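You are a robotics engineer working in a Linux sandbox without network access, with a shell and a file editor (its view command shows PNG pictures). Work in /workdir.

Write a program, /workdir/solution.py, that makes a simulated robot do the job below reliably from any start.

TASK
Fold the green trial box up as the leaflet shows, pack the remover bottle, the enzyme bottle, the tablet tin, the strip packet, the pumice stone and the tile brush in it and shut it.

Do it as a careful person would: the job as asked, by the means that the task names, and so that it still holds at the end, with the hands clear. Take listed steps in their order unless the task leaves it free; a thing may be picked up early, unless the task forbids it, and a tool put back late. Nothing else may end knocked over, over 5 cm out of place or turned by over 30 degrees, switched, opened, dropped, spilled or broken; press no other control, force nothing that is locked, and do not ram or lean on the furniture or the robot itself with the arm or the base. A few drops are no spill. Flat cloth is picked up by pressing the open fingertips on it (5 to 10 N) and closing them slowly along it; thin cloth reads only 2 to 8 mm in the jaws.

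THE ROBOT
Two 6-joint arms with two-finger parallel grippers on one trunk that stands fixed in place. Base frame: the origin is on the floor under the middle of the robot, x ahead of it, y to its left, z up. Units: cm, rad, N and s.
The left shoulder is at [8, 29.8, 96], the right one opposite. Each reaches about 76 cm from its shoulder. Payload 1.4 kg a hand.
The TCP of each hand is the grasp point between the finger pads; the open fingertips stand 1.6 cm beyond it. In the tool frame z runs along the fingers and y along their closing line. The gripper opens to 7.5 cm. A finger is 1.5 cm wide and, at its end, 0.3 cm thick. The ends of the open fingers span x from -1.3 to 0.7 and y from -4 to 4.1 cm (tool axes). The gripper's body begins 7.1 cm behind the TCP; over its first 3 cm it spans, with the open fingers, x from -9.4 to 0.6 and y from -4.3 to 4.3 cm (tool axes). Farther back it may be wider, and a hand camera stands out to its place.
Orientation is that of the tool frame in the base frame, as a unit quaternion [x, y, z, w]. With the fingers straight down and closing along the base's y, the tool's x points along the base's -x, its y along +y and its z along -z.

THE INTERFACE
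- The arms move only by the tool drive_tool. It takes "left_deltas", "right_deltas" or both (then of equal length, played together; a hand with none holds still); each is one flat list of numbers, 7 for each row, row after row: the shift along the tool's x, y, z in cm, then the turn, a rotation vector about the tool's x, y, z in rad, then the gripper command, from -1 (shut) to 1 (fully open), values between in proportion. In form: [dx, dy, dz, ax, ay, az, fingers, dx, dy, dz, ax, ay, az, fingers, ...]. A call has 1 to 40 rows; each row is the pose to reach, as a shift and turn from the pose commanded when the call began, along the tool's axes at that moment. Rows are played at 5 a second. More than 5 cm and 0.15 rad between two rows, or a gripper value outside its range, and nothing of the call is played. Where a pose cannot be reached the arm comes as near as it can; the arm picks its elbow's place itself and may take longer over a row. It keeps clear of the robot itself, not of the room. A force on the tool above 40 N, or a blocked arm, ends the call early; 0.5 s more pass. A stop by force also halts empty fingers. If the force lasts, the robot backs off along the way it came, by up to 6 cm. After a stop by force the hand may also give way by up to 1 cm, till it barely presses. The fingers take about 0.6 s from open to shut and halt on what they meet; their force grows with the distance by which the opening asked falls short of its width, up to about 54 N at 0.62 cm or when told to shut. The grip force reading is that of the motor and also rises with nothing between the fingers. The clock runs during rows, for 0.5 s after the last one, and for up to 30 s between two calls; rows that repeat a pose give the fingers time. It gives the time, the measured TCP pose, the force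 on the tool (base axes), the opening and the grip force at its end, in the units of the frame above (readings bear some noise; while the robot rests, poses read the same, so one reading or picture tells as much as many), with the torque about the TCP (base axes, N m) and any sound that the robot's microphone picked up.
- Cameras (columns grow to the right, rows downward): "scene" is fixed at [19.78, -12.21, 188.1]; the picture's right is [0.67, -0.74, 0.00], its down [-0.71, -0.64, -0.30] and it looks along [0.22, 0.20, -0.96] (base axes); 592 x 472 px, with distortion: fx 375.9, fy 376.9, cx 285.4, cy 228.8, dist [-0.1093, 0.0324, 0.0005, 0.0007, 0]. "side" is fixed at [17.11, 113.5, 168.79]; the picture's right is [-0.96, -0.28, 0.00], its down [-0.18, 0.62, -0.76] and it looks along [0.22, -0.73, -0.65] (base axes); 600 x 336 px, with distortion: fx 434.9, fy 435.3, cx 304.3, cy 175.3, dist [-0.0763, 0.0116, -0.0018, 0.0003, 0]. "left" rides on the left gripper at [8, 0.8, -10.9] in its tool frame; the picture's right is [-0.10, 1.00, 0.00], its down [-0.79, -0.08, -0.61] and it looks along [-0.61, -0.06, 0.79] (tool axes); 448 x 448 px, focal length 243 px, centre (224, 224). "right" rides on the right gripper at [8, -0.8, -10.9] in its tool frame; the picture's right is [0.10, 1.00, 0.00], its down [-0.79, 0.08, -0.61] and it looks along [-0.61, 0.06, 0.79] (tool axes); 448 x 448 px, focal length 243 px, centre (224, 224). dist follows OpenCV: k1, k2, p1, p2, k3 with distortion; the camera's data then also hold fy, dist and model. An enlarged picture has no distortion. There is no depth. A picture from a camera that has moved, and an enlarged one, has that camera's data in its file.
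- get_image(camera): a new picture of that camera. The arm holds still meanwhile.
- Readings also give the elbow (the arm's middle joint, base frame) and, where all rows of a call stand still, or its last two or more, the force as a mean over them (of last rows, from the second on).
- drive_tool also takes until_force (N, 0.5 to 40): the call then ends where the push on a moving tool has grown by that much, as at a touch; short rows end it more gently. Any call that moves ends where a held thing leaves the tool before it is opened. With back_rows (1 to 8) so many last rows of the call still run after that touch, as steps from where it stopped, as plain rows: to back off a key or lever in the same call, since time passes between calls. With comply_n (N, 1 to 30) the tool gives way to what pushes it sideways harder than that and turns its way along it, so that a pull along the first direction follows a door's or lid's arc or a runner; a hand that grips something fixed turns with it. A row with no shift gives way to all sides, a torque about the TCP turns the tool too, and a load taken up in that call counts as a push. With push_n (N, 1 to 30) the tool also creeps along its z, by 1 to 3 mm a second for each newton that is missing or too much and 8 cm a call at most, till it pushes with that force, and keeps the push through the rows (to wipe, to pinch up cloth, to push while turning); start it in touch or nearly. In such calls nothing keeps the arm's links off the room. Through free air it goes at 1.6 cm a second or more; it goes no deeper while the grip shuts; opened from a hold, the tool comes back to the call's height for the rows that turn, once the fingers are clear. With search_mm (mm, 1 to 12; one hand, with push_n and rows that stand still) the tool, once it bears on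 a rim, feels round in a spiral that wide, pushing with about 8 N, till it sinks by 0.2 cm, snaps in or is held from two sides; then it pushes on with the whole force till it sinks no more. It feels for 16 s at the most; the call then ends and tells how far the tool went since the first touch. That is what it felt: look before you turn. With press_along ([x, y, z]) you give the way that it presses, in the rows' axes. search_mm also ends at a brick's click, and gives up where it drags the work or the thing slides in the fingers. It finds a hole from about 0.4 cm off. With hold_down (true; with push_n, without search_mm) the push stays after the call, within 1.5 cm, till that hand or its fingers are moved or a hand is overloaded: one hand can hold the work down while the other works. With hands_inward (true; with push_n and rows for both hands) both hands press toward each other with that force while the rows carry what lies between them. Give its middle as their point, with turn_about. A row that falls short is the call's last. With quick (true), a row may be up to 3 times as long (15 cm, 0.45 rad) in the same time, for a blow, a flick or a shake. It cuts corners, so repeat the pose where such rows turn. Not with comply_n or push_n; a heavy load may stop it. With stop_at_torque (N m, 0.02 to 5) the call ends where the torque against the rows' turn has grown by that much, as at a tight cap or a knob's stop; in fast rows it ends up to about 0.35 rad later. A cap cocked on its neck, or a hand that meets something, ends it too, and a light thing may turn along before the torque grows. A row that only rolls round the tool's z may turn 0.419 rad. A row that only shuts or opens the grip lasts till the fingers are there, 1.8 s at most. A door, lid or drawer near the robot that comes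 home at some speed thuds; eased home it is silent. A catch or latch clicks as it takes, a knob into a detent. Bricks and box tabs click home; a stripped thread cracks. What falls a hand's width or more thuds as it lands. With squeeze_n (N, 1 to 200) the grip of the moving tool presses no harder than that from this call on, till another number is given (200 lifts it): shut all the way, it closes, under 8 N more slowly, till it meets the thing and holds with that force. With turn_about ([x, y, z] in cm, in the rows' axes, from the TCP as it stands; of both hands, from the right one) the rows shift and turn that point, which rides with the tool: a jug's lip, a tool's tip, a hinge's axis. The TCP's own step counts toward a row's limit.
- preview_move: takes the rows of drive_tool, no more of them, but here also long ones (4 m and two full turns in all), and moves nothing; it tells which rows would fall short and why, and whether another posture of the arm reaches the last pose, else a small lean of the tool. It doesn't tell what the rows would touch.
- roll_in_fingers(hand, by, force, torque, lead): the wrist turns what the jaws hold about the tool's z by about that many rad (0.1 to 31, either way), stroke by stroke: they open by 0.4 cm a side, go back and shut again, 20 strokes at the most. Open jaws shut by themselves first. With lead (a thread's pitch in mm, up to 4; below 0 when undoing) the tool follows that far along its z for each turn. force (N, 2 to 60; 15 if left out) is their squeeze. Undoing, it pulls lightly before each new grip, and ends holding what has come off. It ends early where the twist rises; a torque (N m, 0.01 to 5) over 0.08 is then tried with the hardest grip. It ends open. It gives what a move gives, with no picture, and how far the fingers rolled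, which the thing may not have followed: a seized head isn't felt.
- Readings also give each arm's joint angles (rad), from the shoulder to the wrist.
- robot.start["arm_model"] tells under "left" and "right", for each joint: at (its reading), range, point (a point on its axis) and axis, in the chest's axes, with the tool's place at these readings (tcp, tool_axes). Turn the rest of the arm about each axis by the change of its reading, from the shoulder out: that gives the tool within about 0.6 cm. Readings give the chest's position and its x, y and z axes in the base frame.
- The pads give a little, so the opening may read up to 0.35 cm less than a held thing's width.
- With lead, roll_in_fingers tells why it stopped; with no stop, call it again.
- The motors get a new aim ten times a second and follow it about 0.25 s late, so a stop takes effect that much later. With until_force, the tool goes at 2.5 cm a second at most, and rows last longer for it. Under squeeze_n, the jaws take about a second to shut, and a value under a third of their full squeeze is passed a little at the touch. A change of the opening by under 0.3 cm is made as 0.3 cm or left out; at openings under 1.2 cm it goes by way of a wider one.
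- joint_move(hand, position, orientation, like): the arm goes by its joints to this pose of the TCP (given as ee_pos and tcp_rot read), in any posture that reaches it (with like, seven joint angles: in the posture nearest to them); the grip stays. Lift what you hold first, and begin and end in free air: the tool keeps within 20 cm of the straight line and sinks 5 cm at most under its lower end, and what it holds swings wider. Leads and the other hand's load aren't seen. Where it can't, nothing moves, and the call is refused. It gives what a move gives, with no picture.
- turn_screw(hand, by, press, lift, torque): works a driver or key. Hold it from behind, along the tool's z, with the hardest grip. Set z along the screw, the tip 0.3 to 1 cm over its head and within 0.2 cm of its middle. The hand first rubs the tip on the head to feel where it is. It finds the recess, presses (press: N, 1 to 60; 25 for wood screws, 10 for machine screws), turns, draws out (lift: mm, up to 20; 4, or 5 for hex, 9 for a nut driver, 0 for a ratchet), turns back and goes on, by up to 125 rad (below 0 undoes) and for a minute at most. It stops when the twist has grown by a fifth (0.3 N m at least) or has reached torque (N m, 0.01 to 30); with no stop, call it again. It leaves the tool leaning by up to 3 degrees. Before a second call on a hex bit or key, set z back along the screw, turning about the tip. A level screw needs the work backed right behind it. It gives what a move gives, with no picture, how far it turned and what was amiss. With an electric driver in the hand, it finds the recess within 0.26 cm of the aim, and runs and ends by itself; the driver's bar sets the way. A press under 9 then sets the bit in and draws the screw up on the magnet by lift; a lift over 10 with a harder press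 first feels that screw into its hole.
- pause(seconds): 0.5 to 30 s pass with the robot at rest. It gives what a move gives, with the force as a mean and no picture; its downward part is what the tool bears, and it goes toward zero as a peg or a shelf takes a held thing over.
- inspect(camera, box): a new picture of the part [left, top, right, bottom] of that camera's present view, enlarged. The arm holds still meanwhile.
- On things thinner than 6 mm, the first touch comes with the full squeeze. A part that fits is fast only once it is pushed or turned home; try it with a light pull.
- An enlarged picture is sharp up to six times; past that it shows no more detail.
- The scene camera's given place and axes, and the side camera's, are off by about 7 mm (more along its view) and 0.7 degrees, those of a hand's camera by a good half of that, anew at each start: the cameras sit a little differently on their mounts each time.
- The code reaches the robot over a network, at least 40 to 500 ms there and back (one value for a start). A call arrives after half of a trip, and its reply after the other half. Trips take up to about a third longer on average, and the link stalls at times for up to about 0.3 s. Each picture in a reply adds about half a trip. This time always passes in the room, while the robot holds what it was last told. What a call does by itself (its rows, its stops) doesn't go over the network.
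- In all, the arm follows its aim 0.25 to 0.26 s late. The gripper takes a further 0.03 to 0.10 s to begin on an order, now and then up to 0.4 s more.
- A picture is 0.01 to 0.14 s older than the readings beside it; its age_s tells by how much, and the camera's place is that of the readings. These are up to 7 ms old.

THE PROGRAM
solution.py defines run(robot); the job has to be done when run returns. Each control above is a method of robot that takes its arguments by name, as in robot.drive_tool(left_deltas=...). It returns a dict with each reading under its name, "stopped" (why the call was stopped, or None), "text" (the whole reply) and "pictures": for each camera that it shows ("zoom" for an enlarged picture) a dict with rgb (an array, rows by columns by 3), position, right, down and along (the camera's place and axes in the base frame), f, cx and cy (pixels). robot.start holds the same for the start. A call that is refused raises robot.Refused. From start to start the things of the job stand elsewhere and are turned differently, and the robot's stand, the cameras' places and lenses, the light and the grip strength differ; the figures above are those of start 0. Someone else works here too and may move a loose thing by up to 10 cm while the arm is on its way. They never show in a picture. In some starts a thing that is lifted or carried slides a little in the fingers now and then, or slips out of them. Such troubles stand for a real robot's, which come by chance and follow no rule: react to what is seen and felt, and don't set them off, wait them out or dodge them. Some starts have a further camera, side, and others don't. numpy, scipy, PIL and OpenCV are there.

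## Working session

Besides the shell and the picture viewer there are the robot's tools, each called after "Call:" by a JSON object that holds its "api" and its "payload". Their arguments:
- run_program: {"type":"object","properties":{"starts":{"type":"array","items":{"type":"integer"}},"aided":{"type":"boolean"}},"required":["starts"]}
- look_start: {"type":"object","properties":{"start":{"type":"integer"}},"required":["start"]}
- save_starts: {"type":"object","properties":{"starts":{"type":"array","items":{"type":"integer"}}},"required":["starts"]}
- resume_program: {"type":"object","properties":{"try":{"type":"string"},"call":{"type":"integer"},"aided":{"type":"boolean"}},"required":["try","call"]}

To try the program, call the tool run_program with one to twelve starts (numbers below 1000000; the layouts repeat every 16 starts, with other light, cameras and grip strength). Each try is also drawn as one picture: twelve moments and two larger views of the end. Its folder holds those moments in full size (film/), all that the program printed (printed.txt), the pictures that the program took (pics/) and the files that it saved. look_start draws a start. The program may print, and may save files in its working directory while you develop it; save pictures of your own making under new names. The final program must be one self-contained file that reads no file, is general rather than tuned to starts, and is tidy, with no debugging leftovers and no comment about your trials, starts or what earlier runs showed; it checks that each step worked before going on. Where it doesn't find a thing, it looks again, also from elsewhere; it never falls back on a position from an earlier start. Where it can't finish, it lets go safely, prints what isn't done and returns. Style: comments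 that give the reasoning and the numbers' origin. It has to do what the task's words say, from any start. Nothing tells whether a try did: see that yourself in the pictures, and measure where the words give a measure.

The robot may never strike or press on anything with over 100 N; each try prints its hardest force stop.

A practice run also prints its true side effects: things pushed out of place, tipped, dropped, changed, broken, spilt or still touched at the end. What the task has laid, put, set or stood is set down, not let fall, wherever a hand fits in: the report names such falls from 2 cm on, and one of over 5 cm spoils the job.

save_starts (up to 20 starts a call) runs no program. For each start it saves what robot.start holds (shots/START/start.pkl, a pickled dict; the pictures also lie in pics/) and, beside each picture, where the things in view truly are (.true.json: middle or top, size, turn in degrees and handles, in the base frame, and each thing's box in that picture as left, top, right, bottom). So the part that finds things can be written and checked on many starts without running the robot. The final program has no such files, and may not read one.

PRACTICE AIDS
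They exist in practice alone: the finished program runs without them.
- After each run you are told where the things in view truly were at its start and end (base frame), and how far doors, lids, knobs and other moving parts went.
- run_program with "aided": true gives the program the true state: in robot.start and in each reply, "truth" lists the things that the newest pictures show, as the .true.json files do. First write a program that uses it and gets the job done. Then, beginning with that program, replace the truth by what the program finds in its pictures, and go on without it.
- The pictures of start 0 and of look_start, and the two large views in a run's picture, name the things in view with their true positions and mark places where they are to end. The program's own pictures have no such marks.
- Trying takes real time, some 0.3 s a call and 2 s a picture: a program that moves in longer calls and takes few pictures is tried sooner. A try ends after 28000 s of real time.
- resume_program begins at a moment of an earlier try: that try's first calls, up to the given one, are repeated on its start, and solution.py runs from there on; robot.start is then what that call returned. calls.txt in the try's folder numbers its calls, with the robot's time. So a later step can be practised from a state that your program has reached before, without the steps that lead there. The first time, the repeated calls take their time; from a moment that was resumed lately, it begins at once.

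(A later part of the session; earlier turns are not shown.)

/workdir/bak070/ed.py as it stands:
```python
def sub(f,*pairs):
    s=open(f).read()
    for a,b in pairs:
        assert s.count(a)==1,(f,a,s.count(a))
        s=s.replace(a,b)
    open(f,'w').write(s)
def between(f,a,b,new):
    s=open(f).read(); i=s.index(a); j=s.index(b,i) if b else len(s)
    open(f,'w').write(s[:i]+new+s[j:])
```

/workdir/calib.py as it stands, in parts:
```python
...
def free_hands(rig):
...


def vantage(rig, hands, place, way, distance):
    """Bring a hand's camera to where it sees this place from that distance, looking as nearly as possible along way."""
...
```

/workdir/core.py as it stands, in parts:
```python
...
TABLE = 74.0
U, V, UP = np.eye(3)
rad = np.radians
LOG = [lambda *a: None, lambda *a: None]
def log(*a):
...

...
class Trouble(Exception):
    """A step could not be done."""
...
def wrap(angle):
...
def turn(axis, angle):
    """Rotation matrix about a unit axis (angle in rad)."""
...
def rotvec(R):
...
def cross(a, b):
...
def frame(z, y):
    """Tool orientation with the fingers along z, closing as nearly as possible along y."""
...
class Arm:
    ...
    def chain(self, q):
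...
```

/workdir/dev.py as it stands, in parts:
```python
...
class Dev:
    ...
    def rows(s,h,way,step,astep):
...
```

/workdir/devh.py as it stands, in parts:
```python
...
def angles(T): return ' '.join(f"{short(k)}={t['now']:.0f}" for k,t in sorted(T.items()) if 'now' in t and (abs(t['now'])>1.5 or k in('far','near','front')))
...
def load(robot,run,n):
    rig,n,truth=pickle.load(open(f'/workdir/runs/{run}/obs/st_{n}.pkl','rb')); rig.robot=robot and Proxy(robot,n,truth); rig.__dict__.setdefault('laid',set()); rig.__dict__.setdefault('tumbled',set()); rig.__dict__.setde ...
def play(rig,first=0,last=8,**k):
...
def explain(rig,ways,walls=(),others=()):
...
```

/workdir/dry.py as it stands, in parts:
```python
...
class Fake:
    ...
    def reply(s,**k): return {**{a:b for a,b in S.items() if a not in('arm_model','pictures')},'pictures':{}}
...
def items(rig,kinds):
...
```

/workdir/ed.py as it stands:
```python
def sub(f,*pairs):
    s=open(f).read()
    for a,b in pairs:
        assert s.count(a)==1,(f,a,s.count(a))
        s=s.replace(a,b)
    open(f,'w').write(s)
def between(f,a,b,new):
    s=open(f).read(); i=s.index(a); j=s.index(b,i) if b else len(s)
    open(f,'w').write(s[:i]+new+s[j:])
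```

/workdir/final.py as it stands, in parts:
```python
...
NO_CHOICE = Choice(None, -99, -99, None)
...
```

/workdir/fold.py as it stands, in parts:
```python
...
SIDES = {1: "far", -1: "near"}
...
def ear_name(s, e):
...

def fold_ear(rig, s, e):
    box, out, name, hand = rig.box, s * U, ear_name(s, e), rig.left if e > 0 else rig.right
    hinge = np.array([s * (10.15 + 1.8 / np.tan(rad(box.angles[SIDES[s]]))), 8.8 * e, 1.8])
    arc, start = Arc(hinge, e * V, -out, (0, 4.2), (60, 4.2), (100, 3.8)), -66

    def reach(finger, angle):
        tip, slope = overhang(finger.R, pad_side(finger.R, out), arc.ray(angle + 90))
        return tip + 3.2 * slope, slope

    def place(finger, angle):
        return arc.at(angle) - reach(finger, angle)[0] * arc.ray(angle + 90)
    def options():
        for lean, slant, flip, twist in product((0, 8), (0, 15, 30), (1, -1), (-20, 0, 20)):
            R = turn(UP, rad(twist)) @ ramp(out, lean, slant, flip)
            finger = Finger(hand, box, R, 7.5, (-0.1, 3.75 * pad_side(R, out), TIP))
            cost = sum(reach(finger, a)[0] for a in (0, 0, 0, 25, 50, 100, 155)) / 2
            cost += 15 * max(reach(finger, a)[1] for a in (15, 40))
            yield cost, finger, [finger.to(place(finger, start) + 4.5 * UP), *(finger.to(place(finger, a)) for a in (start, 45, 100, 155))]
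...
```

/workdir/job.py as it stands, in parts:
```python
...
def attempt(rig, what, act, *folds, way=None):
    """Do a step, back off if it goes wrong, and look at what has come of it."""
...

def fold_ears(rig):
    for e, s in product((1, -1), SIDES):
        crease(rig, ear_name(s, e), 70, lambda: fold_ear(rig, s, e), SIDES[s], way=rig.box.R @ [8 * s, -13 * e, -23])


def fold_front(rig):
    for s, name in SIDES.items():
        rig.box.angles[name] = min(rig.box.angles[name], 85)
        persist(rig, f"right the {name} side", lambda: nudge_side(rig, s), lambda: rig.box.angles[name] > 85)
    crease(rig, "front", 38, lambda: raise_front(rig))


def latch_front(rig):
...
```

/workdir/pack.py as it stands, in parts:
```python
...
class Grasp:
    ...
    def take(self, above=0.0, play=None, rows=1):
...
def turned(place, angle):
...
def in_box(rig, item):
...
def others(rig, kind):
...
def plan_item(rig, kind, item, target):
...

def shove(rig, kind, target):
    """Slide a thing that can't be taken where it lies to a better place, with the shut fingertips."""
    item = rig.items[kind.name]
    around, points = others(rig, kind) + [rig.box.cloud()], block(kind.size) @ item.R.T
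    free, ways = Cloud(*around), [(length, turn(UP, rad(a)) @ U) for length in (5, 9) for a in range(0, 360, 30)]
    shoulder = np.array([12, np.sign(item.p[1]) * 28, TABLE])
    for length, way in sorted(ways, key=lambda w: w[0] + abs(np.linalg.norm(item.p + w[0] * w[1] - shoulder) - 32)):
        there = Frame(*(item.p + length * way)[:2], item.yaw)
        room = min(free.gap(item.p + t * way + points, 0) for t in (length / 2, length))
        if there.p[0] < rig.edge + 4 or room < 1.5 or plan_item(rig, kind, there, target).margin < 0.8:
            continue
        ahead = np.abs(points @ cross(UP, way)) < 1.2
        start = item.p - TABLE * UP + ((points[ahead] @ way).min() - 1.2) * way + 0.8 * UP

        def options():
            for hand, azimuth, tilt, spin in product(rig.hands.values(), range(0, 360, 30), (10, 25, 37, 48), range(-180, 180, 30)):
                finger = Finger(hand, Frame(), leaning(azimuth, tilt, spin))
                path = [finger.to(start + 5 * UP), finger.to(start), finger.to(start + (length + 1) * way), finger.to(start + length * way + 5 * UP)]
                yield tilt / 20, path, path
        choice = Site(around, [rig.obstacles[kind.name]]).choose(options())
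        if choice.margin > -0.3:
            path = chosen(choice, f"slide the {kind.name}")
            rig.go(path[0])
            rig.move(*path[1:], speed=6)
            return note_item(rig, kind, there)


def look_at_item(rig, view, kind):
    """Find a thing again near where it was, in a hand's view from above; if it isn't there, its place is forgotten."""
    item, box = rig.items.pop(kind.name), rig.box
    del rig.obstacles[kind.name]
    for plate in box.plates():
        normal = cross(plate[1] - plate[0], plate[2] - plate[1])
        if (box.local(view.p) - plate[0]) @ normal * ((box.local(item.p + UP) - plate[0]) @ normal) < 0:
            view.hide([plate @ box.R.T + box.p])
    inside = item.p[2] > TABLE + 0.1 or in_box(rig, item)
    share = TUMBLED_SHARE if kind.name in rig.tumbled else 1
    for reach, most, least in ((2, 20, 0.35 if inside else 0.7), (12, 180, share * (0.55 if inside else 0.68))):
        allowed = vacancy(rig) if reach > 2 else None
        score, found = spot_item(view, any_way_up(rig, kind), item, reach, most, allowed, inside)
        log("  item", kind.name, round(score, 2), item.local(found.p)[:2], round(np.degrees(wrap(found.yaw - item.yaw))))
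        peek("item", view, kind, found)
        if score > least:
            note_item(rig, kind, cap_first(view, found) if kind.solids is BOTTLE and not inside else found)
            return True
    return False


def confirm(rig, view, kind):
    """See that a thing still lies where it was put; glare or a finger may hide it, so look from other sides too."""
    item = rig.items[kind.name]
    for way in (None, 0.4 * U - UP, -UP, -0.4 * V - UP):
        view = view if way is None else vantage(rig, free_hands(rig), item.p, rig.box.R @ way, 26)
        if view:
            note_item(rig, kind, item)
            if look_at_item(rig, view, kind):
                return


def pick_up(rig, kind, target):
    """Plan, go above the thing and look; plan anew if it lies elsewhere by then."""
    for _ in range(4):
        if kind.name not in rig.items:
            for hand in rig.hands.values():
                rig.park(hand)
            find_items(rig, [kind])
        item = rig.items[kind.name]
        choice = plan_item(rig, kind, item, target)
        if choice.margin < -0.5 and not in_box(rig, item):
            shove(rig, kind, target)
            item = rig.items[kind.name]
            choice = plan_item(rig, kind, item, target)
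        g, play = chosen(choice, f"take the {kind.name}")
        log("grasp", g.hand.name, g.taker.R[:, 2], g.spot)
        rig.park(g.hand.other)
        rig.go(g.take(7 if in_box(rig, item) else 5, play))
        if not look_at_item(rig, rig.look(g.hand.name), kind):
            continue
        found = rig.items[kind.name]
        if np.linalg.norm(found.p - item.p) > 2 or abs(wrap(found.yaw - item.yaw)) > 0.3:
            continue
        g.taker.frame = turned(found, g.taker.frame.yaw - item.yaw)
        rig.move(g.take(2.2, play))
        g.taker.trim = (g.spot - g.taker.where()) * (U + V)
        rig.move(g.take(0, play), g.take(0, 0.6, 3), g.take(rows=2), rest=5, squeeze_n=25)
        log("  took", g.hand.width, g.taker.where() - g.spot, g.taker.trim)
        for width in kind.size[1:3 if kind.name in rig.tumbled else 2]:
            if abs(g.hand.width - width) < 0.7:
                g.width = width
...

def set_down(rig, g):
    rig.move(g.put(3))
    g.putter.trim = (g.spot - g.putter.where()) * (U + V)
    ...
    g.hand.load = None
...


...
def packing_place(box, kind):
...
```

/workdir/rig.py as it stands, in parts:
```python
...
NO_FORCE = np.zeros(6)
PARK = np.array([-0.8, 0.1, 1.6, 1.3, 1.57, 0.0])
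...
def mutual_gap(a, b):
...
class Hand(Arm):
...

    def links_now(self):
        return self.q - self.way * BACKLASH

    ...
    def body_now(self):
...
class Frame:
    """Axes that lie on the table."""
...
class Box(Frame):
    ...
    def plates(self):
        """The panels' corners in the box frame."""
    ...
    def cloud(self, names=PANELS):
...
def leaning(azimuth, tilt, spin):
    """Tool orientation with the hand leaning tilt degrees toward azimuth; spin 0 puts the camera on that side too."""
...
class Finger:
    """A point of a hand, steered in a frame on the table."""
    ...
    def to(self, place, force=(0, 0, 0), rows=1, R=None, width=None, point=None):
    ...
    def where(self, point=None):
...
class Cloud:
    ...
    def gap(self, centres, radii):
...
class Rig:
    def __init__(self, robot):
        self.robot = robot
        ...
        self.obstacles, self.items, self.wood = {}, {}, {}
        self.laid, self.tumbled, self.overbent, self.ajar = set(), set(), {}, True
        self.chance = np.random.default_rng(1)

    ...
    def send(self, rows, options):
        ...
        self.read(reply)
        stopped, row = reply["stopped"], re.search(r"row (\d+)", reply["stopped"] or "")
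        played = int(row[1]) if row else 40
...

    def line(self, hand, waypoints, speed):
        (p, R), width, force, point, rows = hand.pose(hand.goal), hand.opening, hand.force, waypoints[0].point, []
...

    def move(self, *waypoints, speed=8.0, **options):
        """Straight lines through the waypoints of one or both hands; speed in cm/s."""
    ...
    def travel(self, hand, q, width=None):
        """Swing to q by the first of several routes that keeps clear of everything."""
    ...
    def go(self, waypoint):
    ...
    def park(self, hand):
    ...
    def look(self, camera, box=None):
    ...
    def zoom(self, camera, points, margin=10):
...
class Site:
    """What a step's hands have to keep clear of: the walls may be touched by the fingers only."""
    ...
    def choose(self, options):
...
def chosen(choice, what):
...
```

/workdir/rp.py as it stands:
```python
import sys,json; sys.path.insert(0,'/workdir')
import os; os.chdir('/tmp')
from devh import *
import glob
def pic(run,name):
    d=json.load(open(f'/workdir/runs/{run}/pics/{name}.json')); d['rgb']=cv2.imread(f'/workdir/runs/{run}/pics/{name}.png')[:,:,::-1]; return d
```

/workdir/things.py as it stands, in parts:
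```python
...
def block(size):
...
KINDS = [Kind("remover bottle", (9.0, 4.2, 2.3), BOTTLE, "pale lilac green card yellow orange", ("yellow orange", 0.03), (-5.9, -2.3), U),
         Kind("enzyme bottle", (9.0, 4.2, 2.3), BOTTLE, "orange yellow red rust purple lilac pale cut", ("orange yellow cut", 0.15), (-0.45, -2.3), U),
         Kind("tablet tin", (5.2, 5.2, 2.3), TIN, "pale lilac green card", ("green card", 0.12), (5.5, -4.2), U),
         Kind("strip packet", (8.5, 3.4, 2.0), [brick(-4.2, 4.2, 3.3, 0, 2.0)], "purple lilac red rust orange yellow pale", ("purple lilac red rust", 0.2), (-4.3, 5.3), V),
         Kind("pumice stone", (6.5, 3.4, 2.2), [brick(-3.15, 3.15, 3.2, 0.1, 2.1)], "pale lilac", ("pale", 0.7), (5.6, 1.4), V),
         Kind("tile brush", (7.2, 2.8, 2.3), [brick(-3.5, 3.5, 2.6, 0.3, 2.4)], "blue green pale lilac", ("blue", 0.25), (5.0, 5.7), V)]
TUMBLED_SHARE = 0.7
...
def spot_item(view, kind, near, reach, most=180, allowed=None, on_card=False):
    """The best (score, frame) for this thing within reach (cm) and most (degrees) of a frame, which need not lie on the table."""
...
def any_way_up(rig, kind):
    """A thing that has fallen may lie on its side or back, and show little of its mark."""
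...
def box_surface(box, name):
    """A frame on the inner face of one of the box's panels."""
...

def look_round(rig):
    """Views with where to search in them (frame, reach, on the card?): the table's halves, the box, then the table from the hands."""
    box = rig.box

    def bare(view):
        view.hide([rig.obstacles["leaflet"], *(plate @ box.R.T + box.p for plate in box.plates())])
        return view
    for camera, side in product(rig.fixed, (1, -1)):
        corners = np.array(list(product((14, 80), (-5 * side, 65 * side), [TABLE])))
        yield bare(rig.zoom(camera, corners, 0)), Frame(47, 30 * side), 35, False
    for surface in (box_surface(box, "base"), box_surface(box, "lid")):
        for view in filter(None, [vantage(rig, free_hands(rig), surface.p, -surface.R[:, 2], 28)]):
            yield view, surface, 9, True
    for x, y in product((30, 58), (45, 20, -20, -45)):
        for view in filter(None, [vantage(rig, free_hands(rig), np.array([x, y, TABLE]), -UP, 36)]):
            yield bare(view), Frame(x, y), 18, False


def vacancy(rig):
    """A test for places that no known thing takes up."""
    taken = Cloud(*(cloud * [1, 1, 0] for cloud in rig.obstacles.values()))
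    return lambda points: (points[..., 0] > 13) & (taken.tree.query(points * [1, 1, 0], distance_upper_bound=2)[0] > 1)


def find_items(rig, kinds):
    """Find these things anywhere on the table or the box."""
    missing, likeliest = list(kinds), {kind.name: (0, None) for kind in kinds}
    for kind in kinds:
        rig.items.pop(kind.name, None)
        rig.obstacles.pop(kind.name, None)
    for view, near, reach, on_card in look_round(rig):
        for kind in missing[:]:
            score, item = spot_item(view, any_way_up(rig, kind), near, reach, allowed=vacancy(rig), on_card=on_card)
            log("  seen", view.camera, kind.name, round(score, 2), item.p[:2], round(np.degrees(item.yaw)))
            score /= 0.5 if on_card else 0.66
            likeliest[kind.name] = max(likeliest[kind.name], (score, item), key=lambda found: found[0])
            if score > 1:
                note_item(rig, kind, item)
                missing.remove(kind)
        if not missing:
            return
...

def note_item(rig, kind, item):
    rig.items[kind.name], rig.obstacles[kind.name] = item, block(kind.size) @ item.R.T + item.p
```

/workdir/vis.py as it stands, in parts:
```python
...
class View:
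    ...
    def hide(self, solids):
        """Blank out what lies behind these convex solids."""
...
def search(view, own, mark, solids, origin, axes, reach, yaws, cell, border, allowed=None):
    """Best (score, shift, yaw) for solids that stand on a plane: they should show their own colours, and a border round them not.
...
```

```bash
cd /workdir; sed -n '/^@things/,/^@fold/p' comments.txt | cut -c1-400; sed -n '/^@pack/,$p' comments.txt | cut -c1-400; sed -n '/^=send/,/^=line/p' comments.txt; sed -n '/^=fold_ear/,/^=nudge/p' comments.txt
```

```text
@things
Finding the things
>TINTS = dict
The tints of what there is to see, read from pictures: cut is the card's brown edge, pale stands for white and grey, and
lilac is purple under glare.
=block
Points that fill a block of this size standing on the origin.
>Kind = namedtuple
size is length, width and height; solids make up the shape; mark gives the colours that tell a thing from the others, and
the least share of it that they cover. spot is its place on the box's floor (17.6 x 14.6 cm between ears and wings), and
across the way in which the jaws close there. The spots leave the fingers 1 cm beside each thing when its turn comes.
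>TUMBLED_SHARE = 0.7
A thing on its side fills about this much of the shape that it has when lying flat.
=cap_first
The bottle's frame, turned round if its cap shows at the other end.

A dark cap is none of the bottle's colours, so the body alone fits either way round, 1.5 cm apart. The cap is narrow: at
its end the middle differs from the flanks, and at the bottle's foot it doesn't.
>score /= 0.5 if on_card
A thing in view scores 0.8 or more on the table, and 0.6 or more on the card, which shares some of its greens.
@fold
@pack
Packing
>GRIP_HEIGHT = 0.7
Of the fingertips: the pads then cover most of a thing 2 cm high, and the joints' lag doesn't bring them onto the table.
=height
A leaning hand has one finger lower, and the more so the wider it is opened.
=in_box
Whether a thing's middle lies within the walls.
=plan_item
The best grasp that serves both to take a thing and to set it down; upright and in the middle if the arms allow.

play is how much wider than the thing the jaws come down: less in the box, where its neighbours are near.
>slants, leans =
The round tin can be taken from any side, but it doesn't roll square between pads that lean much.
>shoulder = np.array([12
Short ways come first, and those that end near 32 cm from the shoulder, where a hand reaches straight down with most ease.
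>for plate in box.plates()
Walls between the camera and the thing hide part of it.
>for reach, most, least in
First close by, then as far as someone may have moved it. In the box, neighbours of like colour lower the score.
>rig.move(g.take(0, play), g.take(0, 0.6, 3)
25 N holds any of these things many times over and dents none.
=set_down
Lower a thing till it bears on the ground with 2 N, and only then open, by no more than the neighbours allow.
=transfer
Take a thing to the place that target() gives, and see where it has come to lie.

The box is looked at again with the thing above it. If the way is barred the thing is put back; if it slips, it is
sought anew from where the hand was.
>return np.linalg.norm(rig.box.local(item.p)[:2] - kind.spot)
The wings hang at u = 9.6 and the flap at v = -8.
=elbow_room
Points that the hands may need round the blank at these stations: 5.5 cm beyond its sides, and 6 beyond its front end.
=put_aside
Take a thing to a vacant place outside the zone from which it is easily taken again: the nearest that a grasp can serve.
=put_in
Pack a thing. If no one grasp serves both where it lies and in the box, it is first put down at a handier place.
@job
The job
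>WORK_PLACE, WING_PLACE
Places (x, y, yaw) at which the arms' reach, their stops and the chest plate leave most room for each part of the job.
For the wings the tray is also pitched up by 20 degrees, which brings the lid's end within the left wrist's range.
=persist
Repeat a step till it is seen to be done.
=crease
Repeat a step till this fold is seen to rest at more than least degrees.
=stands
A side that wasn't overbent to the end may be seen near upright, but would sink back under its ears.
=plan_sides
Which side to raise next, and the places that the blank is to pass.

Each side can be reached only in some places. The flat blank can't be dragged, as the table holds it as well as a finger
does; so one side is raised where the blank lies, and then serves as a handle. Places that have failed count less.
=clear_way
Put aside the things that the blank or the hands would run into.

One that can't be taken may stay if the blank itself clears it, since the hands plan their way round all things.
=fold_ears
An upright ear is edge-on from above, so it is checked from a hand that looks at its face.
=latch_front
The tabs can't be seen, but they click as they take.
=pack
Pack the things in their order, then see that all of them are still in place.
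=shut
Back and lid together turn by 180 degrees; within 14 of that the flap is in, and only wants pressing.
>except Exception as trouble
Whatever has gone wrong, the hands are to let go and draw back.
=fold_ear
Swing an ear in with the pad of an open finger, from behind where the overbent side can have left it to 155 degrees.

The push is low, 1.8 cm up, and the finger must not overhang the ear: a push on its top tips the side inward, and the ear
then jams on the floor.
=nudge_side
=fold_ears
An upright ear is edge-on from above, so it is checked from a hand that looks at its face.
=latch_front
The tabs can't be seen, but they click as they take.
=pack
Pack the things in their order, then see that all of them are still in place.
=shut
Back and lid together turn by 180 degrees; within 14 of that the flap is in, and only wants pressing.
>except Exception as trouble
Whatever has gone wrong, the hands are to let go and draw back.
```

```bash
cd /workdir; python - <<'EOF'
from ed import *
between('rig.py','''        stopped, row = reply["stopped"], re.search''','''    def line(self, hand''','''        stopped, lacks = reply["stopped"], {hand: note for hand in rows for key, note in reply.items() if key.startswith(f"{hand.name} hand out of reach")}
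        row = re.search(r"row (\\d+)", stopped or " ".join(lacks.values()))
        played, worst = int(row[1]) if row else 40, 0
        for hand, r in rows.items():
            before = [hand.sent, *(row[0] for row in r[:played])][-2]
            hand.sent, hand.opening, hand.goal, hand.way, hand.force = r[:played][-1]
            if lack := re.search(r"short by ([\\d.]+) cm and ([\\d.]+) rad", lacks.get(hand, "")):
                worst = max(worst, hand.fall_short(before, float(lack[1]) + 10 * float(lack[2])))
        left = {hand: r[played:] for hand, r in rows.items()}
        (stopped or lacks) and log("STOP", stopped, list(lacks.values()), [(h.name, h.felt, round(mutual_gap(h.body_now(), h.other.body_now()), 1), round(h.body_now().slack, 1)) for h in self.hands.values()])
        if stopped:
            # A stop sets the commanded poses of both hands to the measured ones.
            count = max(map(len, left.values())) + 1
            for hand in self.hands.values():
                rest = [(hand.sent, hand.opening, hand.goal, hand.way, hand.force)] + left.get(hand, [])
                left[hand] = rest + rest[-1:] * (count - len(rest))
                hand.sent, hand.goal, hand.force, hand.astray = hand.q.copy(), hand.q.copy(), NO_FORCE, True
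            # Card that gives way between the fingers is taken for a thing that has dropped out of them.
            if "left the tool" not in stopped or any(hand.load is not None for hand in rows):
                raise Trouble(stopped)
        if worst > 1.8:
            raise Trouble("a pose was out of reach")
        return left

''')
sub('rig.py',('''    def links_now(self):''','''    def fall_short(self, before, lack):
        (p0, R0), (p1, R1) = self.chain(before)[:2], self.chain(self.sent)[:2]
        back = lack / max(np.linalg.norm(p1 - p0) + 10 * np.linalg.norm(rotvec(R0.T @ R1)), lack, 0.01) * (before - self.sent)
        self.sent, self.goal, self.astray = self.sent + back, self.goal + back, True
        return lack

    def links_now(self):'''),
('''        self.laid, self.tumbled, self.overbent, self.ajar = set(), set(), {}, True
''','''        self.laid, self.tumbled, self.missed, self.overbent, self.ajar = set(), set(), set(), {}, True
        self.doubted = []
'''))
between('things.py','def look_round(rig):','def note_item','''def look_round(rig):
    """Views with where to search in them (frame, reach, on the card?): the table's halves, the box, then the table from the hands."""
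    box = rig.box

    def bare(view):
        view.hide([rig.obstacles["leaflet"], *(plate @ box.R.T + box.p for plate in box.plates())])
        return view

    def halves(*sides):
        for camera, side in product(rig.fixed, sides):
            corners = np.array(list(product((14, 80), (-5 * side, 65 * side), [TABLE])))
            yield bare(rig.zoom(camera, corners, 0)), Frame(47, 30 * side), 35, False
    yield from halves(1, -1)
    for surface in (box_surface(box, "base"), box_surface(box, "lid")):
        for view in filter(None, [vantage(rig, free_hands(rig), surface.p, -surface.R[:, 2], 28)]):
            yield view, surface, 9, True
    for hand in free_hands(rig):
        rig.park(hand.other)
        rig.travel(hand, np.r_[0.4, PARK[1:]])
        yield from halves(hand.side)
    for y, x in product((58, 40, 20, -20, -40, -58), (30, 58)):
        place = Frame(*rig.chance.normal((x, y), 2))
        for view in filter(None, [vantage(rig, free_hands(rig), place.p, -UP, 36)]):
            yield bare(view), place, 18, False


def vacancy(rig, kind):
    """A weight for places: none where a known thing lies, less where this one was looked for in vain."""
    taken = Cloud(*(cloud * [1, 1, 0] for cloud in rig.obstacles.values()))
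    doubted = np.reshape([place for name, place in rig.doubted if name == kind.name], (-1, 3))

    def weight(points):
        free = (points[..., 0] > 13) & (taken.tree.query(points * [1, 1, 0], distance_upper_bound=2)[0] > 1)
        doubts = (np.linalg.norm((points[..., None, :] - doubted)[..., :2], axis=-1) < 4).sum(-1)
        return free * 0.85 ** np.minimum(doubts, 3)
    return weight


def find_items(rig, kinds):
    """Find these things anywhere on the table or the box."""
    missing, likeliest = list(kinds), {kind.name: (0, None) for kind in kinds}
    for kind in kinds:
        rig.items.pop(kind.name, None)
        rig.obstacles.pop(kind.name, None)
    for view, near, reach, on_card in look_round(rig):
        for kind in missing[:]:
            score, item = spot_item(view, any_way_up(rig, kind), near, reach, allowed=vacancy(rig, kind), on_card=on_card)
            log("  seen", view.camera, kind.name, round(score, 2), item.p[:2], round(np.degrees(item.yaw)))
            score /= 0.5 if on_card else 0.78 if kind.mark[0] == "pale" else 0.66
            likeliest[kind.name] = max(likeliest[kind.name], (score, item), key=lambda found: found[0])
            if score > 1:
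                note_item(rig, kind, item)
                missing.remove(kind)
        if not missing:
            return
    for kind in missing:
        score, item = likeliest[kind.name]
        if score < 0.9 * TUMBLED_SHARE:
            raise Trouble(f"the {kind.name} isn't to be found")
        note_item(rig, kind, item)
        rig.tumbled.add(kind.name)


''')
between('pack.py','def shove(rig','def look_at_item','''def shove(rig, kind, target, present):
    """Slide a thing that is hard to take where it lies to a better place, with the shut fingertips."""
    item = rig.items[kind.name]
    around, points = others(rig, kind) + [rig.box.cloud()], block(kind.size) @ item.R.T
    free, site, slides = Cloud(*around), Site(around, [rig.obstacles[kind.name]]), []
    for length, way in product((3, 6, 9), (turn(UP, rad(a)) @ U for a in range(0, 360, 30))):
        there = Frame(*(item.p + length * way)[:2], item.yaw)
        room = min(free.gap(item.p + t * way + points, 0) for t in (length / 2, length))
        if there.p[0] > rig.edge + 4 and room > 1:
            slides.append((length / 5 - max(plan_item(rig, kind, there, target).score, -30), length, way, there))

    def options():
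        for cost, length, way, there in slides:
            ahead = np.abs(points @ cross(UP, way)) < 1.2
            start = item.p - TABLE * UP + ((points[ahead] @ way).min() - 1.2) * way + 0.8 * UP
            for hand, azimuth, tilt, spin in product(rig.hands.values(), range(0, 360, 30), (10, 25, 37, 48), range(-180, 180, 30)):
                if cost < min(-present - 2, 9):
                    finger = Finger(hand, Frame(), leaning(azimuth, tilt, spin))
                    path = [finger.to(start + 5 * UP), finger.to(start), finger.to(start + (length + 1) * way), finger.to(start + length * way + 5 * UP)]
                    yield cost + tilt / 40, (path, there), path
    choice = site.choose(options())
    if choice.margin > -0.3:
        path, there = chosen(choice, f"slide the {kind.name}")
        log("slide", item.p[:2], there.p[:2], path[0].R[:, 2])
        rig.park(path[0].hand.other)
        rig.go(path[0])
        try:
            rig.move(*path[1:], speed=6)
        finally:
            note_item(rig, kind, there)


''')
sub('pack.py',('vacancy(rig) if reach','vacancy(rig, kind) if reach'))
between('pack.py','def confirm(rig','def set_down','''def confirm(rig, view, kind):
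    """See that a thing still lies where it was; glare or a finger may hide it, so look from other sides too."""
    item = rig.items[kind.name]
    for way in (None, 0.4 * U - UP, -UP, -0.4 * V - UP):
        view = view if way is None else vantage(rig, free_hands(rig), item.p, rig.box.R @ way, 26)
        if view:
            note_item(rig, kind, item)
            if look_at_item(rig, view, kind):
                return True
    return False


def plan_grasp(rig, kind, target):
    item = rig.items[kind.name]
    choice = plan_item(rig, kind, item, target)
    if in_box(rig, item) or choice.score > (-2.5 if kind.name in rig.missed else -6):
        return choice
    rig.doubted.append((kind.name, item.p))
    if not confirm(rig, None, kind):
        rig.items.pop(kind.name, None)
        return None
    rig.doubted.pop()
    shove(rig, kind, target, plan_item(rig, kind, rig.items[kind.name], target).score)
    return plan_item(rig, kind, rig.items[kind.name], target)


def pick_up(rig, kind, target):
    """Plan, go above the thing and look; plan anew if it lies elsewhere by then."""
    for _ in range(5):
        if kind.name not in rig.items:
            for hand in rig.hands.values():
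                rig.park(hand)
            find_items(rig, [kind])
        if (choice := plan_grasp(rig, kind, target)) is None:
            continue
        item, (g, play) = rig.items[kind.name], chosen(choice, f"take the {kind.name}")
        log("grasp", g.hand.name, g.taker.R[:, 2], g.spot)
        rig.park(g.hand.other)
        rig.go(g.take(7 if in_box(rig, item) else 5, play))
        if not look_at_item(rig, rig.look(g.hand.name), kind):
            rig.doubted.append((kind.name, item.p))
            continue
        found = rig.items[kind.name]
        if np.linalg.norm(found.p - item.p) > 2 or abs(wrap(found.yaw - item.yaw)) > 0.3:
            continue
        g.taker.frame = turned(found, g.taker.frame.yaw - item.yaw)
        rig.missed.add(kind.name)
        rig.move(g.take(2.2, play))
        g.taker.trim = (g.spot - g.taker.where()) * (U + V)
        rig.move(g.take(0, play), g.take(0, 0.6, 3), g.take(rows=2), rest=5, squeeze_n=25)
        log("  took", g.hand.width, g.taker.where() - g.spot, g.taker.trim)
        for width in kind.size[1:3 if kind.name in rig.tumbled else 2]:
            if abs(g.hand.width - width) < 0.7:
                g.width = width
                rig.missed.remove(kind.name)
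                return g
        rig.move(g.take(0, play, 3), g.take(7, play), squeeze_n=200)
    raise Trouble(f"the {kind.name} can't be taken")


''')
sub('fold.py',('def fold_ear(rig, s, e):','def fold_ear(rig, s, e, again):'),
('''    hinge = np.array([s * (10.15 + 1.8 / np.tan(rad(box.angles[SIDES[s]]))), 8.8 * e, 1.8])''',
'''    height, wariness = (1.35, 45) if again else (1.8, 15)
    hinge = np.array([s * (10.15 + height / np.tan(rad(box.angles[SIDES[s]]))), 8.8 * e, height])'''),
('for lean, slant, flip, twist in product((0, 8), (0, 15, 30), (1, -1), (-20, 0, 20)):','for lean, slant, flip, twist in product((0, 8, 14)[:2 + again], (0, 15, 30), (1, -1), (-20, 0, 20)):'),
('cost += 15 * max(','cost += wariness * max('))
between('job.py','def fold_ears(rig):','def fold_front','''def fold_ears(rig):
    def unfolded():
        return [(s, e) for e, s in product((1, -1), SIDES) if rig.box.angles[ear_name(s, e)] <= 70]
    for again in (False, True, False, True):
        for s, e in unfolded():
            name, way = ear_name(s, e), rig.box.R @ [8 * s, -13 * e, -23]
            attempt(rig, f"fold the {name}", lambda: fold_ear(rig, s, e, again), name, SIDES[s], way=way)
    if unfolded():
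        raise Trouble("the ears don't stay in")


''')
sub('devh.py',("rig.__dict__.setdefault('ajar',True);","rig.__dict__.setdefault('ajar',True); rig.__dict__.setdefault('missed',set()); rig.__dict__.setdefault('doubted',[]);"))
EOF
cat > /tmp/t2.py <<'EOF'
import sys; sys.path.insert(0,'/workdir')
from rp import *
import pack
def dry(rig):
    rig.park=lambda h:0
    rig.go=lambda w: print('go',w.hand.name,w.place,w.R[:,2],w.R[:,0]); rig.move=lambda *w,**k: (print('move',[x.place for x in w]),explain(rig,w))
core.LOG[0]=print
for run,n,k,tg,dx in (('070_start137',409,4,None,0),('070_start137',409,4,None,2),('070_start138',63,0,Frame(26,-45,0),0)):
    rig=load(None,run,n); dry(rig); kind=KINDS[k]; item=rig.items[kind.name]; item.p[0]+=dx; note_item(rig,kind,item)
    print(run,item.p,np.degrees(item.yaw),rig.edge)
    target=packing_place(rig.box,kind) if tg is None else Frame(*tg.p[:2],item.yaw)
    t=time.time(); c=plan_item(rig,kind,item,target); print(c.score,c.margin,time.time()-t)
    t=time.time(); shove(rig,kind,target,c.score); print(rig.items[kind.name].p,time.time()-t); c=plan_item(rig,kind,rig.items[kind.name],target); print(c.score,c.margin)
EOF
python /tmp/t2.py
```

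```text
070_start137 [72.69 25.42 74.  ] -145.0 25.0
-7.681404648242894 0.13752639050006144 0.3873898983001709
PLAN slide the pumice stone -6.5 0.3
slide [72.69 25.42] [67.5  28.42] [ 0.74 -0.   -0.67]
go left [75.58 23.76 79.8 ] [ 0.74 -0.   -0.67] [-0.58 -0.5  -0.64]
move [array([75.58, 23.76, 74.8 ]), array([69.52, 27.26, 74.8 ]), array([70.38, 26.76, 79.8 ])]
  q [0.08 1.41 0.57 0.25 1.66 0.6 ] plate 18.7 18.2 slack 0.9 table 2.3 leaf 3.0 pumi -0.1 tile 2.7 walls inf other 99.0
  q [ 0.03  1.07  1.29 -0.12  1.62  0.56] plate 23.0 22.8 slack 13.3 table 2.3 pumi 0.9 tile 0.8 walls inf other 99.0
  q [0.04 1.   1.2  0.04 1.63 0.56] plate 23.8 23.6 slack 11.1 table 7.3  walls inf other 99.0
[67.5  28.42 74.  ] 16.566980838775635
-1.723124095909683 1.5406342049009658
070_start137 [74.69 25.42 74.  ] -145.0 25.0
-19.44973547968018 -1.2243278050437163 0.3176412582397461
PLAN slide the pumice stone -8.1 0.8
slide [74.69 25.42] [70.19 33.22] [ 0.74 -0.   -0.67]
go left [76.16 22.88 79.8 ] [ 0.74 -0.   -0.67] [-0.33 -0.87 -0.37]
move [array([76.16, 22.88, 74.8 ]), array([71.16, 31.54, 74.8 ]), array([71.66, 30.68, 79.8 ])]
  q [0.07 1.38 0.69 0.16 1.65 1.11] plate 19.2 18.7 slack 2.2 table 1.1 pumi -0.3 walls inf other 99.0
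  q [-0.09  1.12  1.22 -0.11  1.53  1.  ] plate 22.2 22.0 slack 11.7 table 1.1 tile 2.4 walls inf other 99.0
  q [-0.08  1.04  1.18  0.02  1.55  1.01] plate 23.3 23.1 slack 10.7 table 6.1  walls inf other 99.0
[70.19 33.22 74.  ] 10.551577091217041
-3.8064574292430167 1.5480900643845388
070_start138 [ 20.52 -25.15  74.  ] 97.5 18.0
-6.98172072899308 0.0027482795120085113 0.4152815341949463
PLAN slide the remover bottle -10.6 -0.2
slide [ 20.52 -25.15] [ 22.02 -27.75] [-0.64  0.37 -0.67]
go right [ 17.44 -19.81  79.8 ] [-0.64  0.37 -0.67] [-0.14 -0.92 -0.37]
move [array([ 17.44, -19.81,  74.8 ]), array([ 19.44, -23.28,  74.8 ]), array([ 18.94, -22.41,  79.8 ])]
  q [ 0.35  0.62  2.27  0.86  0.97 -1.45] plate 0.7 0.7 slack -0.2 table 1.1 remo 0.2 enzy 2.6 walls inf other 99.0
  q [ 0.19  0.66  2.21  0.96  1.07 -1.59] plate 2.7 2.7 slack 1.8 table 1.1 remo -0.5 enzy 2.1 walls inf other 99.0
  q [ 0.23  0.48  2.21  1.12  1.04 -1.56] plate 2.7 2.8 slack 1.9 table 6.1  walls inf other 99.0
[ 22.02 -27.75  74.  ] 1.1651520729064941
-4.0471912955224365 1.2200129962473305
```

```bash
cd /workdir; python - <<'EOF'
from ed import *
sub('pack.py',('(turn(UP, rad(a)) @ U for a in range(0, 360, 30))','(turn(UP, item.yaw + rad(a)) @ U for a in range(0, 360, 30))'),
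('if there.p[0] > rig.edge + 4 and room > 1:','if there.p[0] > min(rig.edge + 4, item.p[0]) and room > 1:'),
('''there, target).score, -30), length, way, there))
''','''there, target).score, -30), length, way, there))
    log("  slides", [(round(s[0], 1), s[1], s[2][:2]) for s in slides if s[0] < 9])
'''))
EOF
cat >> /tmp/t2.py <<'EOF'
for run,n in (('069_start122',None),):
  n=int(re.search(r'@(\d+)',[l for l in open(f'/workdir/runs/{run}/log.txt') if 'remover bottle aside' in l][0])[1])
  for drop in (0,1):
    rig=load(None,run,n); dry(rig); kind=KINDS[0]; item=rig.items[kind.name]; target=Frame(26,-45,item.yaw)
    if drop: del rig.obstacles['enzyme bottle']
    c=plan_item(rig,kind,item,target); print(run,item.p,rig.edge,c.score,c.margin)
    shove(rig,kind,target,c.score); c=plan_item(rig,kind,rig.items[kind.name],target); print(c.score,c.margin)
EOF
python /tmp/t2.py | cut -c1-330
```

```text
070_start137 [72.69 25.42 74.  ] -145.0 25.0
-7.681404648242894 0.13752639050006144 0.20266437530517578
  slides [(np.float64(4.4), 3, array([-0.82, -0.57])), (np.float64(5.5), 3, array([-0.42, -0.91])), (np.float64(8.3), 3, array([ 0.09, -1.  ])), (np.float64(8.8), 3, array([0.42, 0.91])), (np.float64(8.0), 3, array([-0.09,  1.  ])), (np.float64(5.4), 3, array([-0.57,  0.82])), (np.float64(4.4), 3, array([-0.91,  0.42])), (np.flo
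PLAN slide the pumice stone -5.4 1.1
slide [72.69 25.42] [67.53 32.8 ] [ 0.74 -0.   -0.67]
go left [74.36 23.05 79.8 ] [ 0.74 -0.   -0.67] [-0.58 -0.5  -0.64]
move [array([74.36, 23.05, 74.8 ]), array([68.62, 31.24, 74.8 ]), array([69.2 , 30.42, 79.8 ])]
  q [0.1  1.31 0.78 0.15 1.67 0.61] plate 20.0 19.5 slack 3.2 table 2.3 leaf 2.9 pumi -0.2 tile 3.0 walls inf other 99.0
  q [-0.05  1.04  1.35 -0.15  1.56  0.5 ] plate 23.3 23.1 slack 14.9 table 2.3 tile 1.6 walls inf other 99.0
  q [-0.04  0.95  1.29 -0.01  1.58  0.51] plate 24.3 24.2 slack 13.4 table 7.3  walls inf other 99.0
[67.53 32.8  74.  ] 8.327447175979614
-1.723124095909683 1.5406342049009658
070_start137 [74.69 25.42 74.  ] -145.0 25.0
-19.44973547968018 -1.2243278050437163 0.18636775016784668
  slides [(np.float64(8.3), 3, array([-0.82, -0.57])), (np.float64(8.3), 3, array([-0.42, -0.91])), (np.float64(8.3), 3, array([-0.57,  0.82])), (np.float64(6.4), 3, array([-0.91,  0.42])), (np.float64(5.7), 3, array([-1.  , -0.09])), (np.float64(5.0), 6, array([-0.82, -0.57])), (np.float64(8.9), 6, array([-0.42, -0.91])), (np.f
PLAN slide the pumice stone -7.8 0.8
slide [74.69 25.42] [69.53 32.8 ] [ 0.74 -0.   -0.67]
go left [76.36 23.05 79.8 ] [ 0.74 -0.   -0.67] [-0.33 -0.87 -0.37]
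move [array([76.36, 23.05, 74.8 ]), array([70.62, 31.24, 74.8 ]), array([71.2 , 30.42, 79.8 ])]
  q [0.06 1.39 0.66 0.18 1.65 1.11] plate 19.0 18.5 slack 1.8 table 1.1 pumi -0.4 walls inf other 99.0
  q [-0.09  1.1   1.27 -0.13  1.54  1.  ] plate 22.5 22.3 slack 12.8 table 1.1 tile 2.4 walls inf other 99.0
  q [-0.07  1.01  1.22 -0.    1.55  1.01] plate 23.5 23.4 slack 11.7 table 6.1  walls inf other 99.0
[69.53 32.8  74.  ] 13.645446538925171
-3.470174156547089 1.001474969681297
070_start138 [ 20.52 -25.15  74.  ] 97.5 18.0
-6.98172072899308 0.0027482795120085113 0.6956620216369629
  slides [(np.float64(6.2), 3, array([ 0.13, -0.99])), (np.float64(4.1), 3, array([ 0.61, -0.79]))]
[ 20.52 -25.15  74.  ] 2.7016754150390625
-6.98172072899308 0.0027482795120085113
069_start122 [ 19.21 -26.05  74.  ] 18.5 -7.818114465596565 -0.008089717757946702
  slides [(np.float64(6.8), 3, array([ 0.13, -0.99])), (np.float64(4.3), 3, array([ 0.61, -0.79]))]
-7.818114465596565 -0.008089717757946702
069_start122 [ 19.21 -26.05  74.  ] 18.5 -7.818114465596565 -0.008089717757946702
  slides [(np.float64(6.8), 3, array([ 0.13, -0.99])), (np.float64(3.6), 3, array([ 0.61, -0.79])), (np.float64(6.3), 6, array([ 0.13, -0.99])), (np.float64(1.9), 6, array([ 0.61, -0.79])), (np.float64(6.1), 9, array([ 0.13, -0.99])), (np.float64(1.8), 9, array([ 0.61, -0.79]))]
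-7.818114465596565 -0.008089717757946702
```

```bash
cd /workdir; python - <<'EOF'
from ed import *
between('pack.py','def shove(rig','def look_at_item','''def shove(rig, kind, target):
    """Slide a thing that is hard to take where it lies to a better place, with the shut fingertips."""
    item = rig.items[kind.name]
    around, points = others(rig, kind) + [rig.box.cloud()], block(kind.size) @ item.R.T
    free, site, slides = Cloud(*around), Site(around, [rig.obstacles[kind.name]]), []
    for length, way in product((3.5, 6, 9), (turn(UP, item.yaw + rad(a)) @ U for a in range(0, 360, 30))):
        there = Frame(*(item.p + length * way)[:2], item.yaw)
        room = min(free.gap(item.p + t * way + points, 0) for t in (length / 2, length))
        if there.p[0] > min(rig.edge + 4, item.p[0]) and room > 0.6:
            cost = length / 5 - plan_item(rig, kind, there, target).score
            slides += [(cost + abs(offset) * 0.6, length, way, offset * cross(UP, way), there) for offset in (0, 2, -2)]

    def options(cost, length, way, aside, there):
        ahead = np.abs((points - aside) @ cross(UP, way)) < 1.2
        start = item.p + aside + ((points[ahead] @ way).min() - 1.2) * way + (0.8 - TABLE) * UP
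        for hand, azimuth, tilt, spin in product(rig.hands.values(), range(0, 360, 30), (10, 25, 37, 48), range(-180, 180, 30)):
            finger = Finger(hand, Frame(), leaning(azimuth, tilt, spin))
            path = [finger.to(start + 5 * UP), finger.to(start), finger.to(start + (length + 1) * way), finger.to(start + length * way + 5 * UP)]
            yield cost + tilt / 40, (path, there), path
    present, best = max(plan_item(rig, kind, item, target).score, -11), NO_CHOICE
    for slide in sorted(slides, key=lambda slide: slide[0]):
        if -slide[0] > max(present + 1, best.score + 1):
            best = max(best, site.choose(options(*slide)), key=lambda choice: choice.score)
    if best.margin > -0.3:
        path, there = chosen(best, f"slide the {kind.name}")
        log("slide", item.p[:2], there.p[:2], path[0].R[:, 2])
        rig.park(path[0].hand.other)
        rig.go(path[0])
        note_item(rig, kind, there)
        rig.move(*path[1:], speed=6)


''')
sub('pack.py',('shove(rig, kind, target, plan_item(rig, kind, rig.items[kind.name], target).score)','shove(rig, kind, target)'))
sub('/tmp/t2.py',('shove(rig,kind,target,c.score); print','shove(rig,kind,target); print'),('shove(rig,kind,target,c.score); c=','shove(rig,kind,target); c='))
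EOF
python /tmp/t2.py | cut -c1-330
```

```text
070_start137 [72.69 25.42 74.  ] -145.0 25.0
-7.681404648242894 0.13752639050006144 0.22292518615722656
PLAN slide the pumice stone -5.4 1.1
slide [72.69 25.42] [67.53 32.8 ] [ 0.74 -0.   -0.67]
go left [74.36 23.05 79.8 ] [ 0.74 -0.   -0.67] [-0.58 -0.5  -0.64]
move [array([74.36, 23.05, 74.8 ]), array([68.62, 31.24, 74.8 ]), array([69.2 , 30.42, 79.8 ])]
  q [0.1  1.31 0.78 0.15 1.67 0.61] plate 20.0 19.5 slack 3.2 table 2.3 leaf 2.9 pumi 1.5 tile 3.0 walls inf other 99.0
  q [-0.05  1.04  1.35 -0.15  1.56  0.5 ] plate 23.3 23.1 slack 14.9 table 2.3 pumi -0.3 tile 1.6 walls inf other 99.0
  q [-0.04  0.95  1.29 -0.01  1.58  0.51] plate 24.3 24.2 slack 13.4 table 7.3  walls inf other 99.0
[67.53 32.8  74.  ] 10.872002124786377
-1.723124095909683 1.5406342049009658
070_start137 [74.69 25.42 74.  ] -145.0 25.0
-19.44973547968018 -1.2243278050437163 0.39187049865722656
PLAN slide the pumice stone -7.8 0.8
slide [74.69 25.42] [69.53 32.8 ] [ 0.74 -0.   -0.67]
go left [76.36 23.05 79.8 ] [ 0.74 -0.   -0.67] [-0.33 -0.87 -0.37]
move [array([76.36, 23.05, 74.8 ]), array([70.62, 31.24, 74.8 ]), array([71.2 , 30.42, 79.8 ])]
  q [0.06 1.39 0.66 0.18 1.65 1.11] plate 19.0 18.5 slack 1.8 table 1.1 pumi 0.6 walls inf other 99.0
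  q [-0.09  1.1   1.27 -0.13  1.54  1.  ] plate 22.5 22.3 slack 12.8 table 1.1 pumi -0.4 tile 2.4 walls inf other 99.0
  q [-0.07  1.01  1.22 -0.    1.55  1.01] plate 23.5 23.4 slack 11.7 table 6.1  walls inf other 99.0
[69.53 32.8  74.  ] 21.972445249557495
-3.470174156547089 1.001474969681297
070_start138 [ 20.52 -25.15  74.  ] 97.5 18.0
-6.98172072899308 0.0027482795120085113 0.8006477355957031
PLAN slide the remover bottle -6.9 0.9
slide [ 20.52 -25.15] [ 22.65 -27.92] [-0.37 -0.21 -0.91]
go right [ 18.62 -19.39  79.8 ] [-0.37 -0.21 -0.91] [-0.93  0.04  0.37]
move [array([ 18.62, -19.39,  74.8 ]), array([ 21.36, -22.96,  74.8 ]), array([ 20.75, -22.16,  79.8 ])]
  q [0.57 0.57 2.25 0.75 1.55 0.54] plate 2.0 2.1 slack 1.2 table 1.9 remo 3.0 walls inf other 99.0
  q [0.4  0.59 2.22 0.76 1.62 0.39] plate 3.3 3.5 slack 2.6 table 1.9 remo -0.3 enzy 2.0 walls inf other 99.0
  q [0.44 0.42 2.2  0.95 1.61 0.42] plate 3.9 3.9 slack 3.0 table 6.9  walls inf other 99.0
[ 22.65 -27.92  74.  ] 6.2740700244903564
-3.072805312366876 0.31081956603878413
069_start122 [ 19.21 -26.05  74.  ] 18.5 -7.818114465596565 -0.008089717757946702
PLAN slide the remover bottle -7.3 0.7
slide [ 19.21 -26.05] [ 21.34 -28.83] [-0.37 -0.21 -0.91]
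go right [ 17.31 -20.29  79.8 ] [-0.37 -0.21 -0.91] [-0.93  0.04  0.37]
move [array([ 17.31, -20.29,  74.8 ]), array([ 20.05, -23.86,  74.8 ]), array([ 19.44, -23.07,  79.8 ])]
  q [0.57 0.56 2.26 0.74 1.55 0.54] plate 1.1 2.1 slack 1.2 table 1.9 remo 3.0 walls inf other 99.0
  q [0.4  0.58 2.23 0.75 1.62 0.39] plate 2.5 3.4 slack 2.5 table 1.9 remo -0.3 enzy 2.0 walls inf other 99.0
  q [0.43 0.41 2.21 0.94 1.61 0.42] plate 2.6 3.9 slack 2.9 table 6.9  walls inf other 99.0
-3.2852486849951266 0.20459787972465893
069_start122 [ 19.21 -26.05  74.  ] 18.5 -7.818114465596565 -0.008089717757946702
PLAN slide the remover bottle -5.1 0.8
slide [ 19.21 -26.05] [ 24.69 -33.19] [-0.42  0.   -0.91]
go right [ 17.31 -20.29  79.8 ] [-0.42  0.   -0.91] [-0.91 -0.    0.42]
move [array([ 17.31, -20.29,  74.8 ]), array([ 23.39, -28.22,  74.8 ]), array([ 22.79, -27.43,  79.8 ])]
  q [0.44 0.54 2.31 0.67 1.39 0.37] plate 1.7 2.8 slack 1.9 table 2.5 remo 2.0 walls inf other 99.0
  q [0.1  0.64 2.12 0.8  1.54 0.07] plate 5.3 6.1 slack 5.2 table 2.5 remo -0.2 walls inf other 99.0
  q [0.13 0.48 2.12 0.97 1.52 0.09] plate 6.0 7.3 slack 6.3 table 7.5  walls inf other 99.0
0.0 2.167979716953706
```

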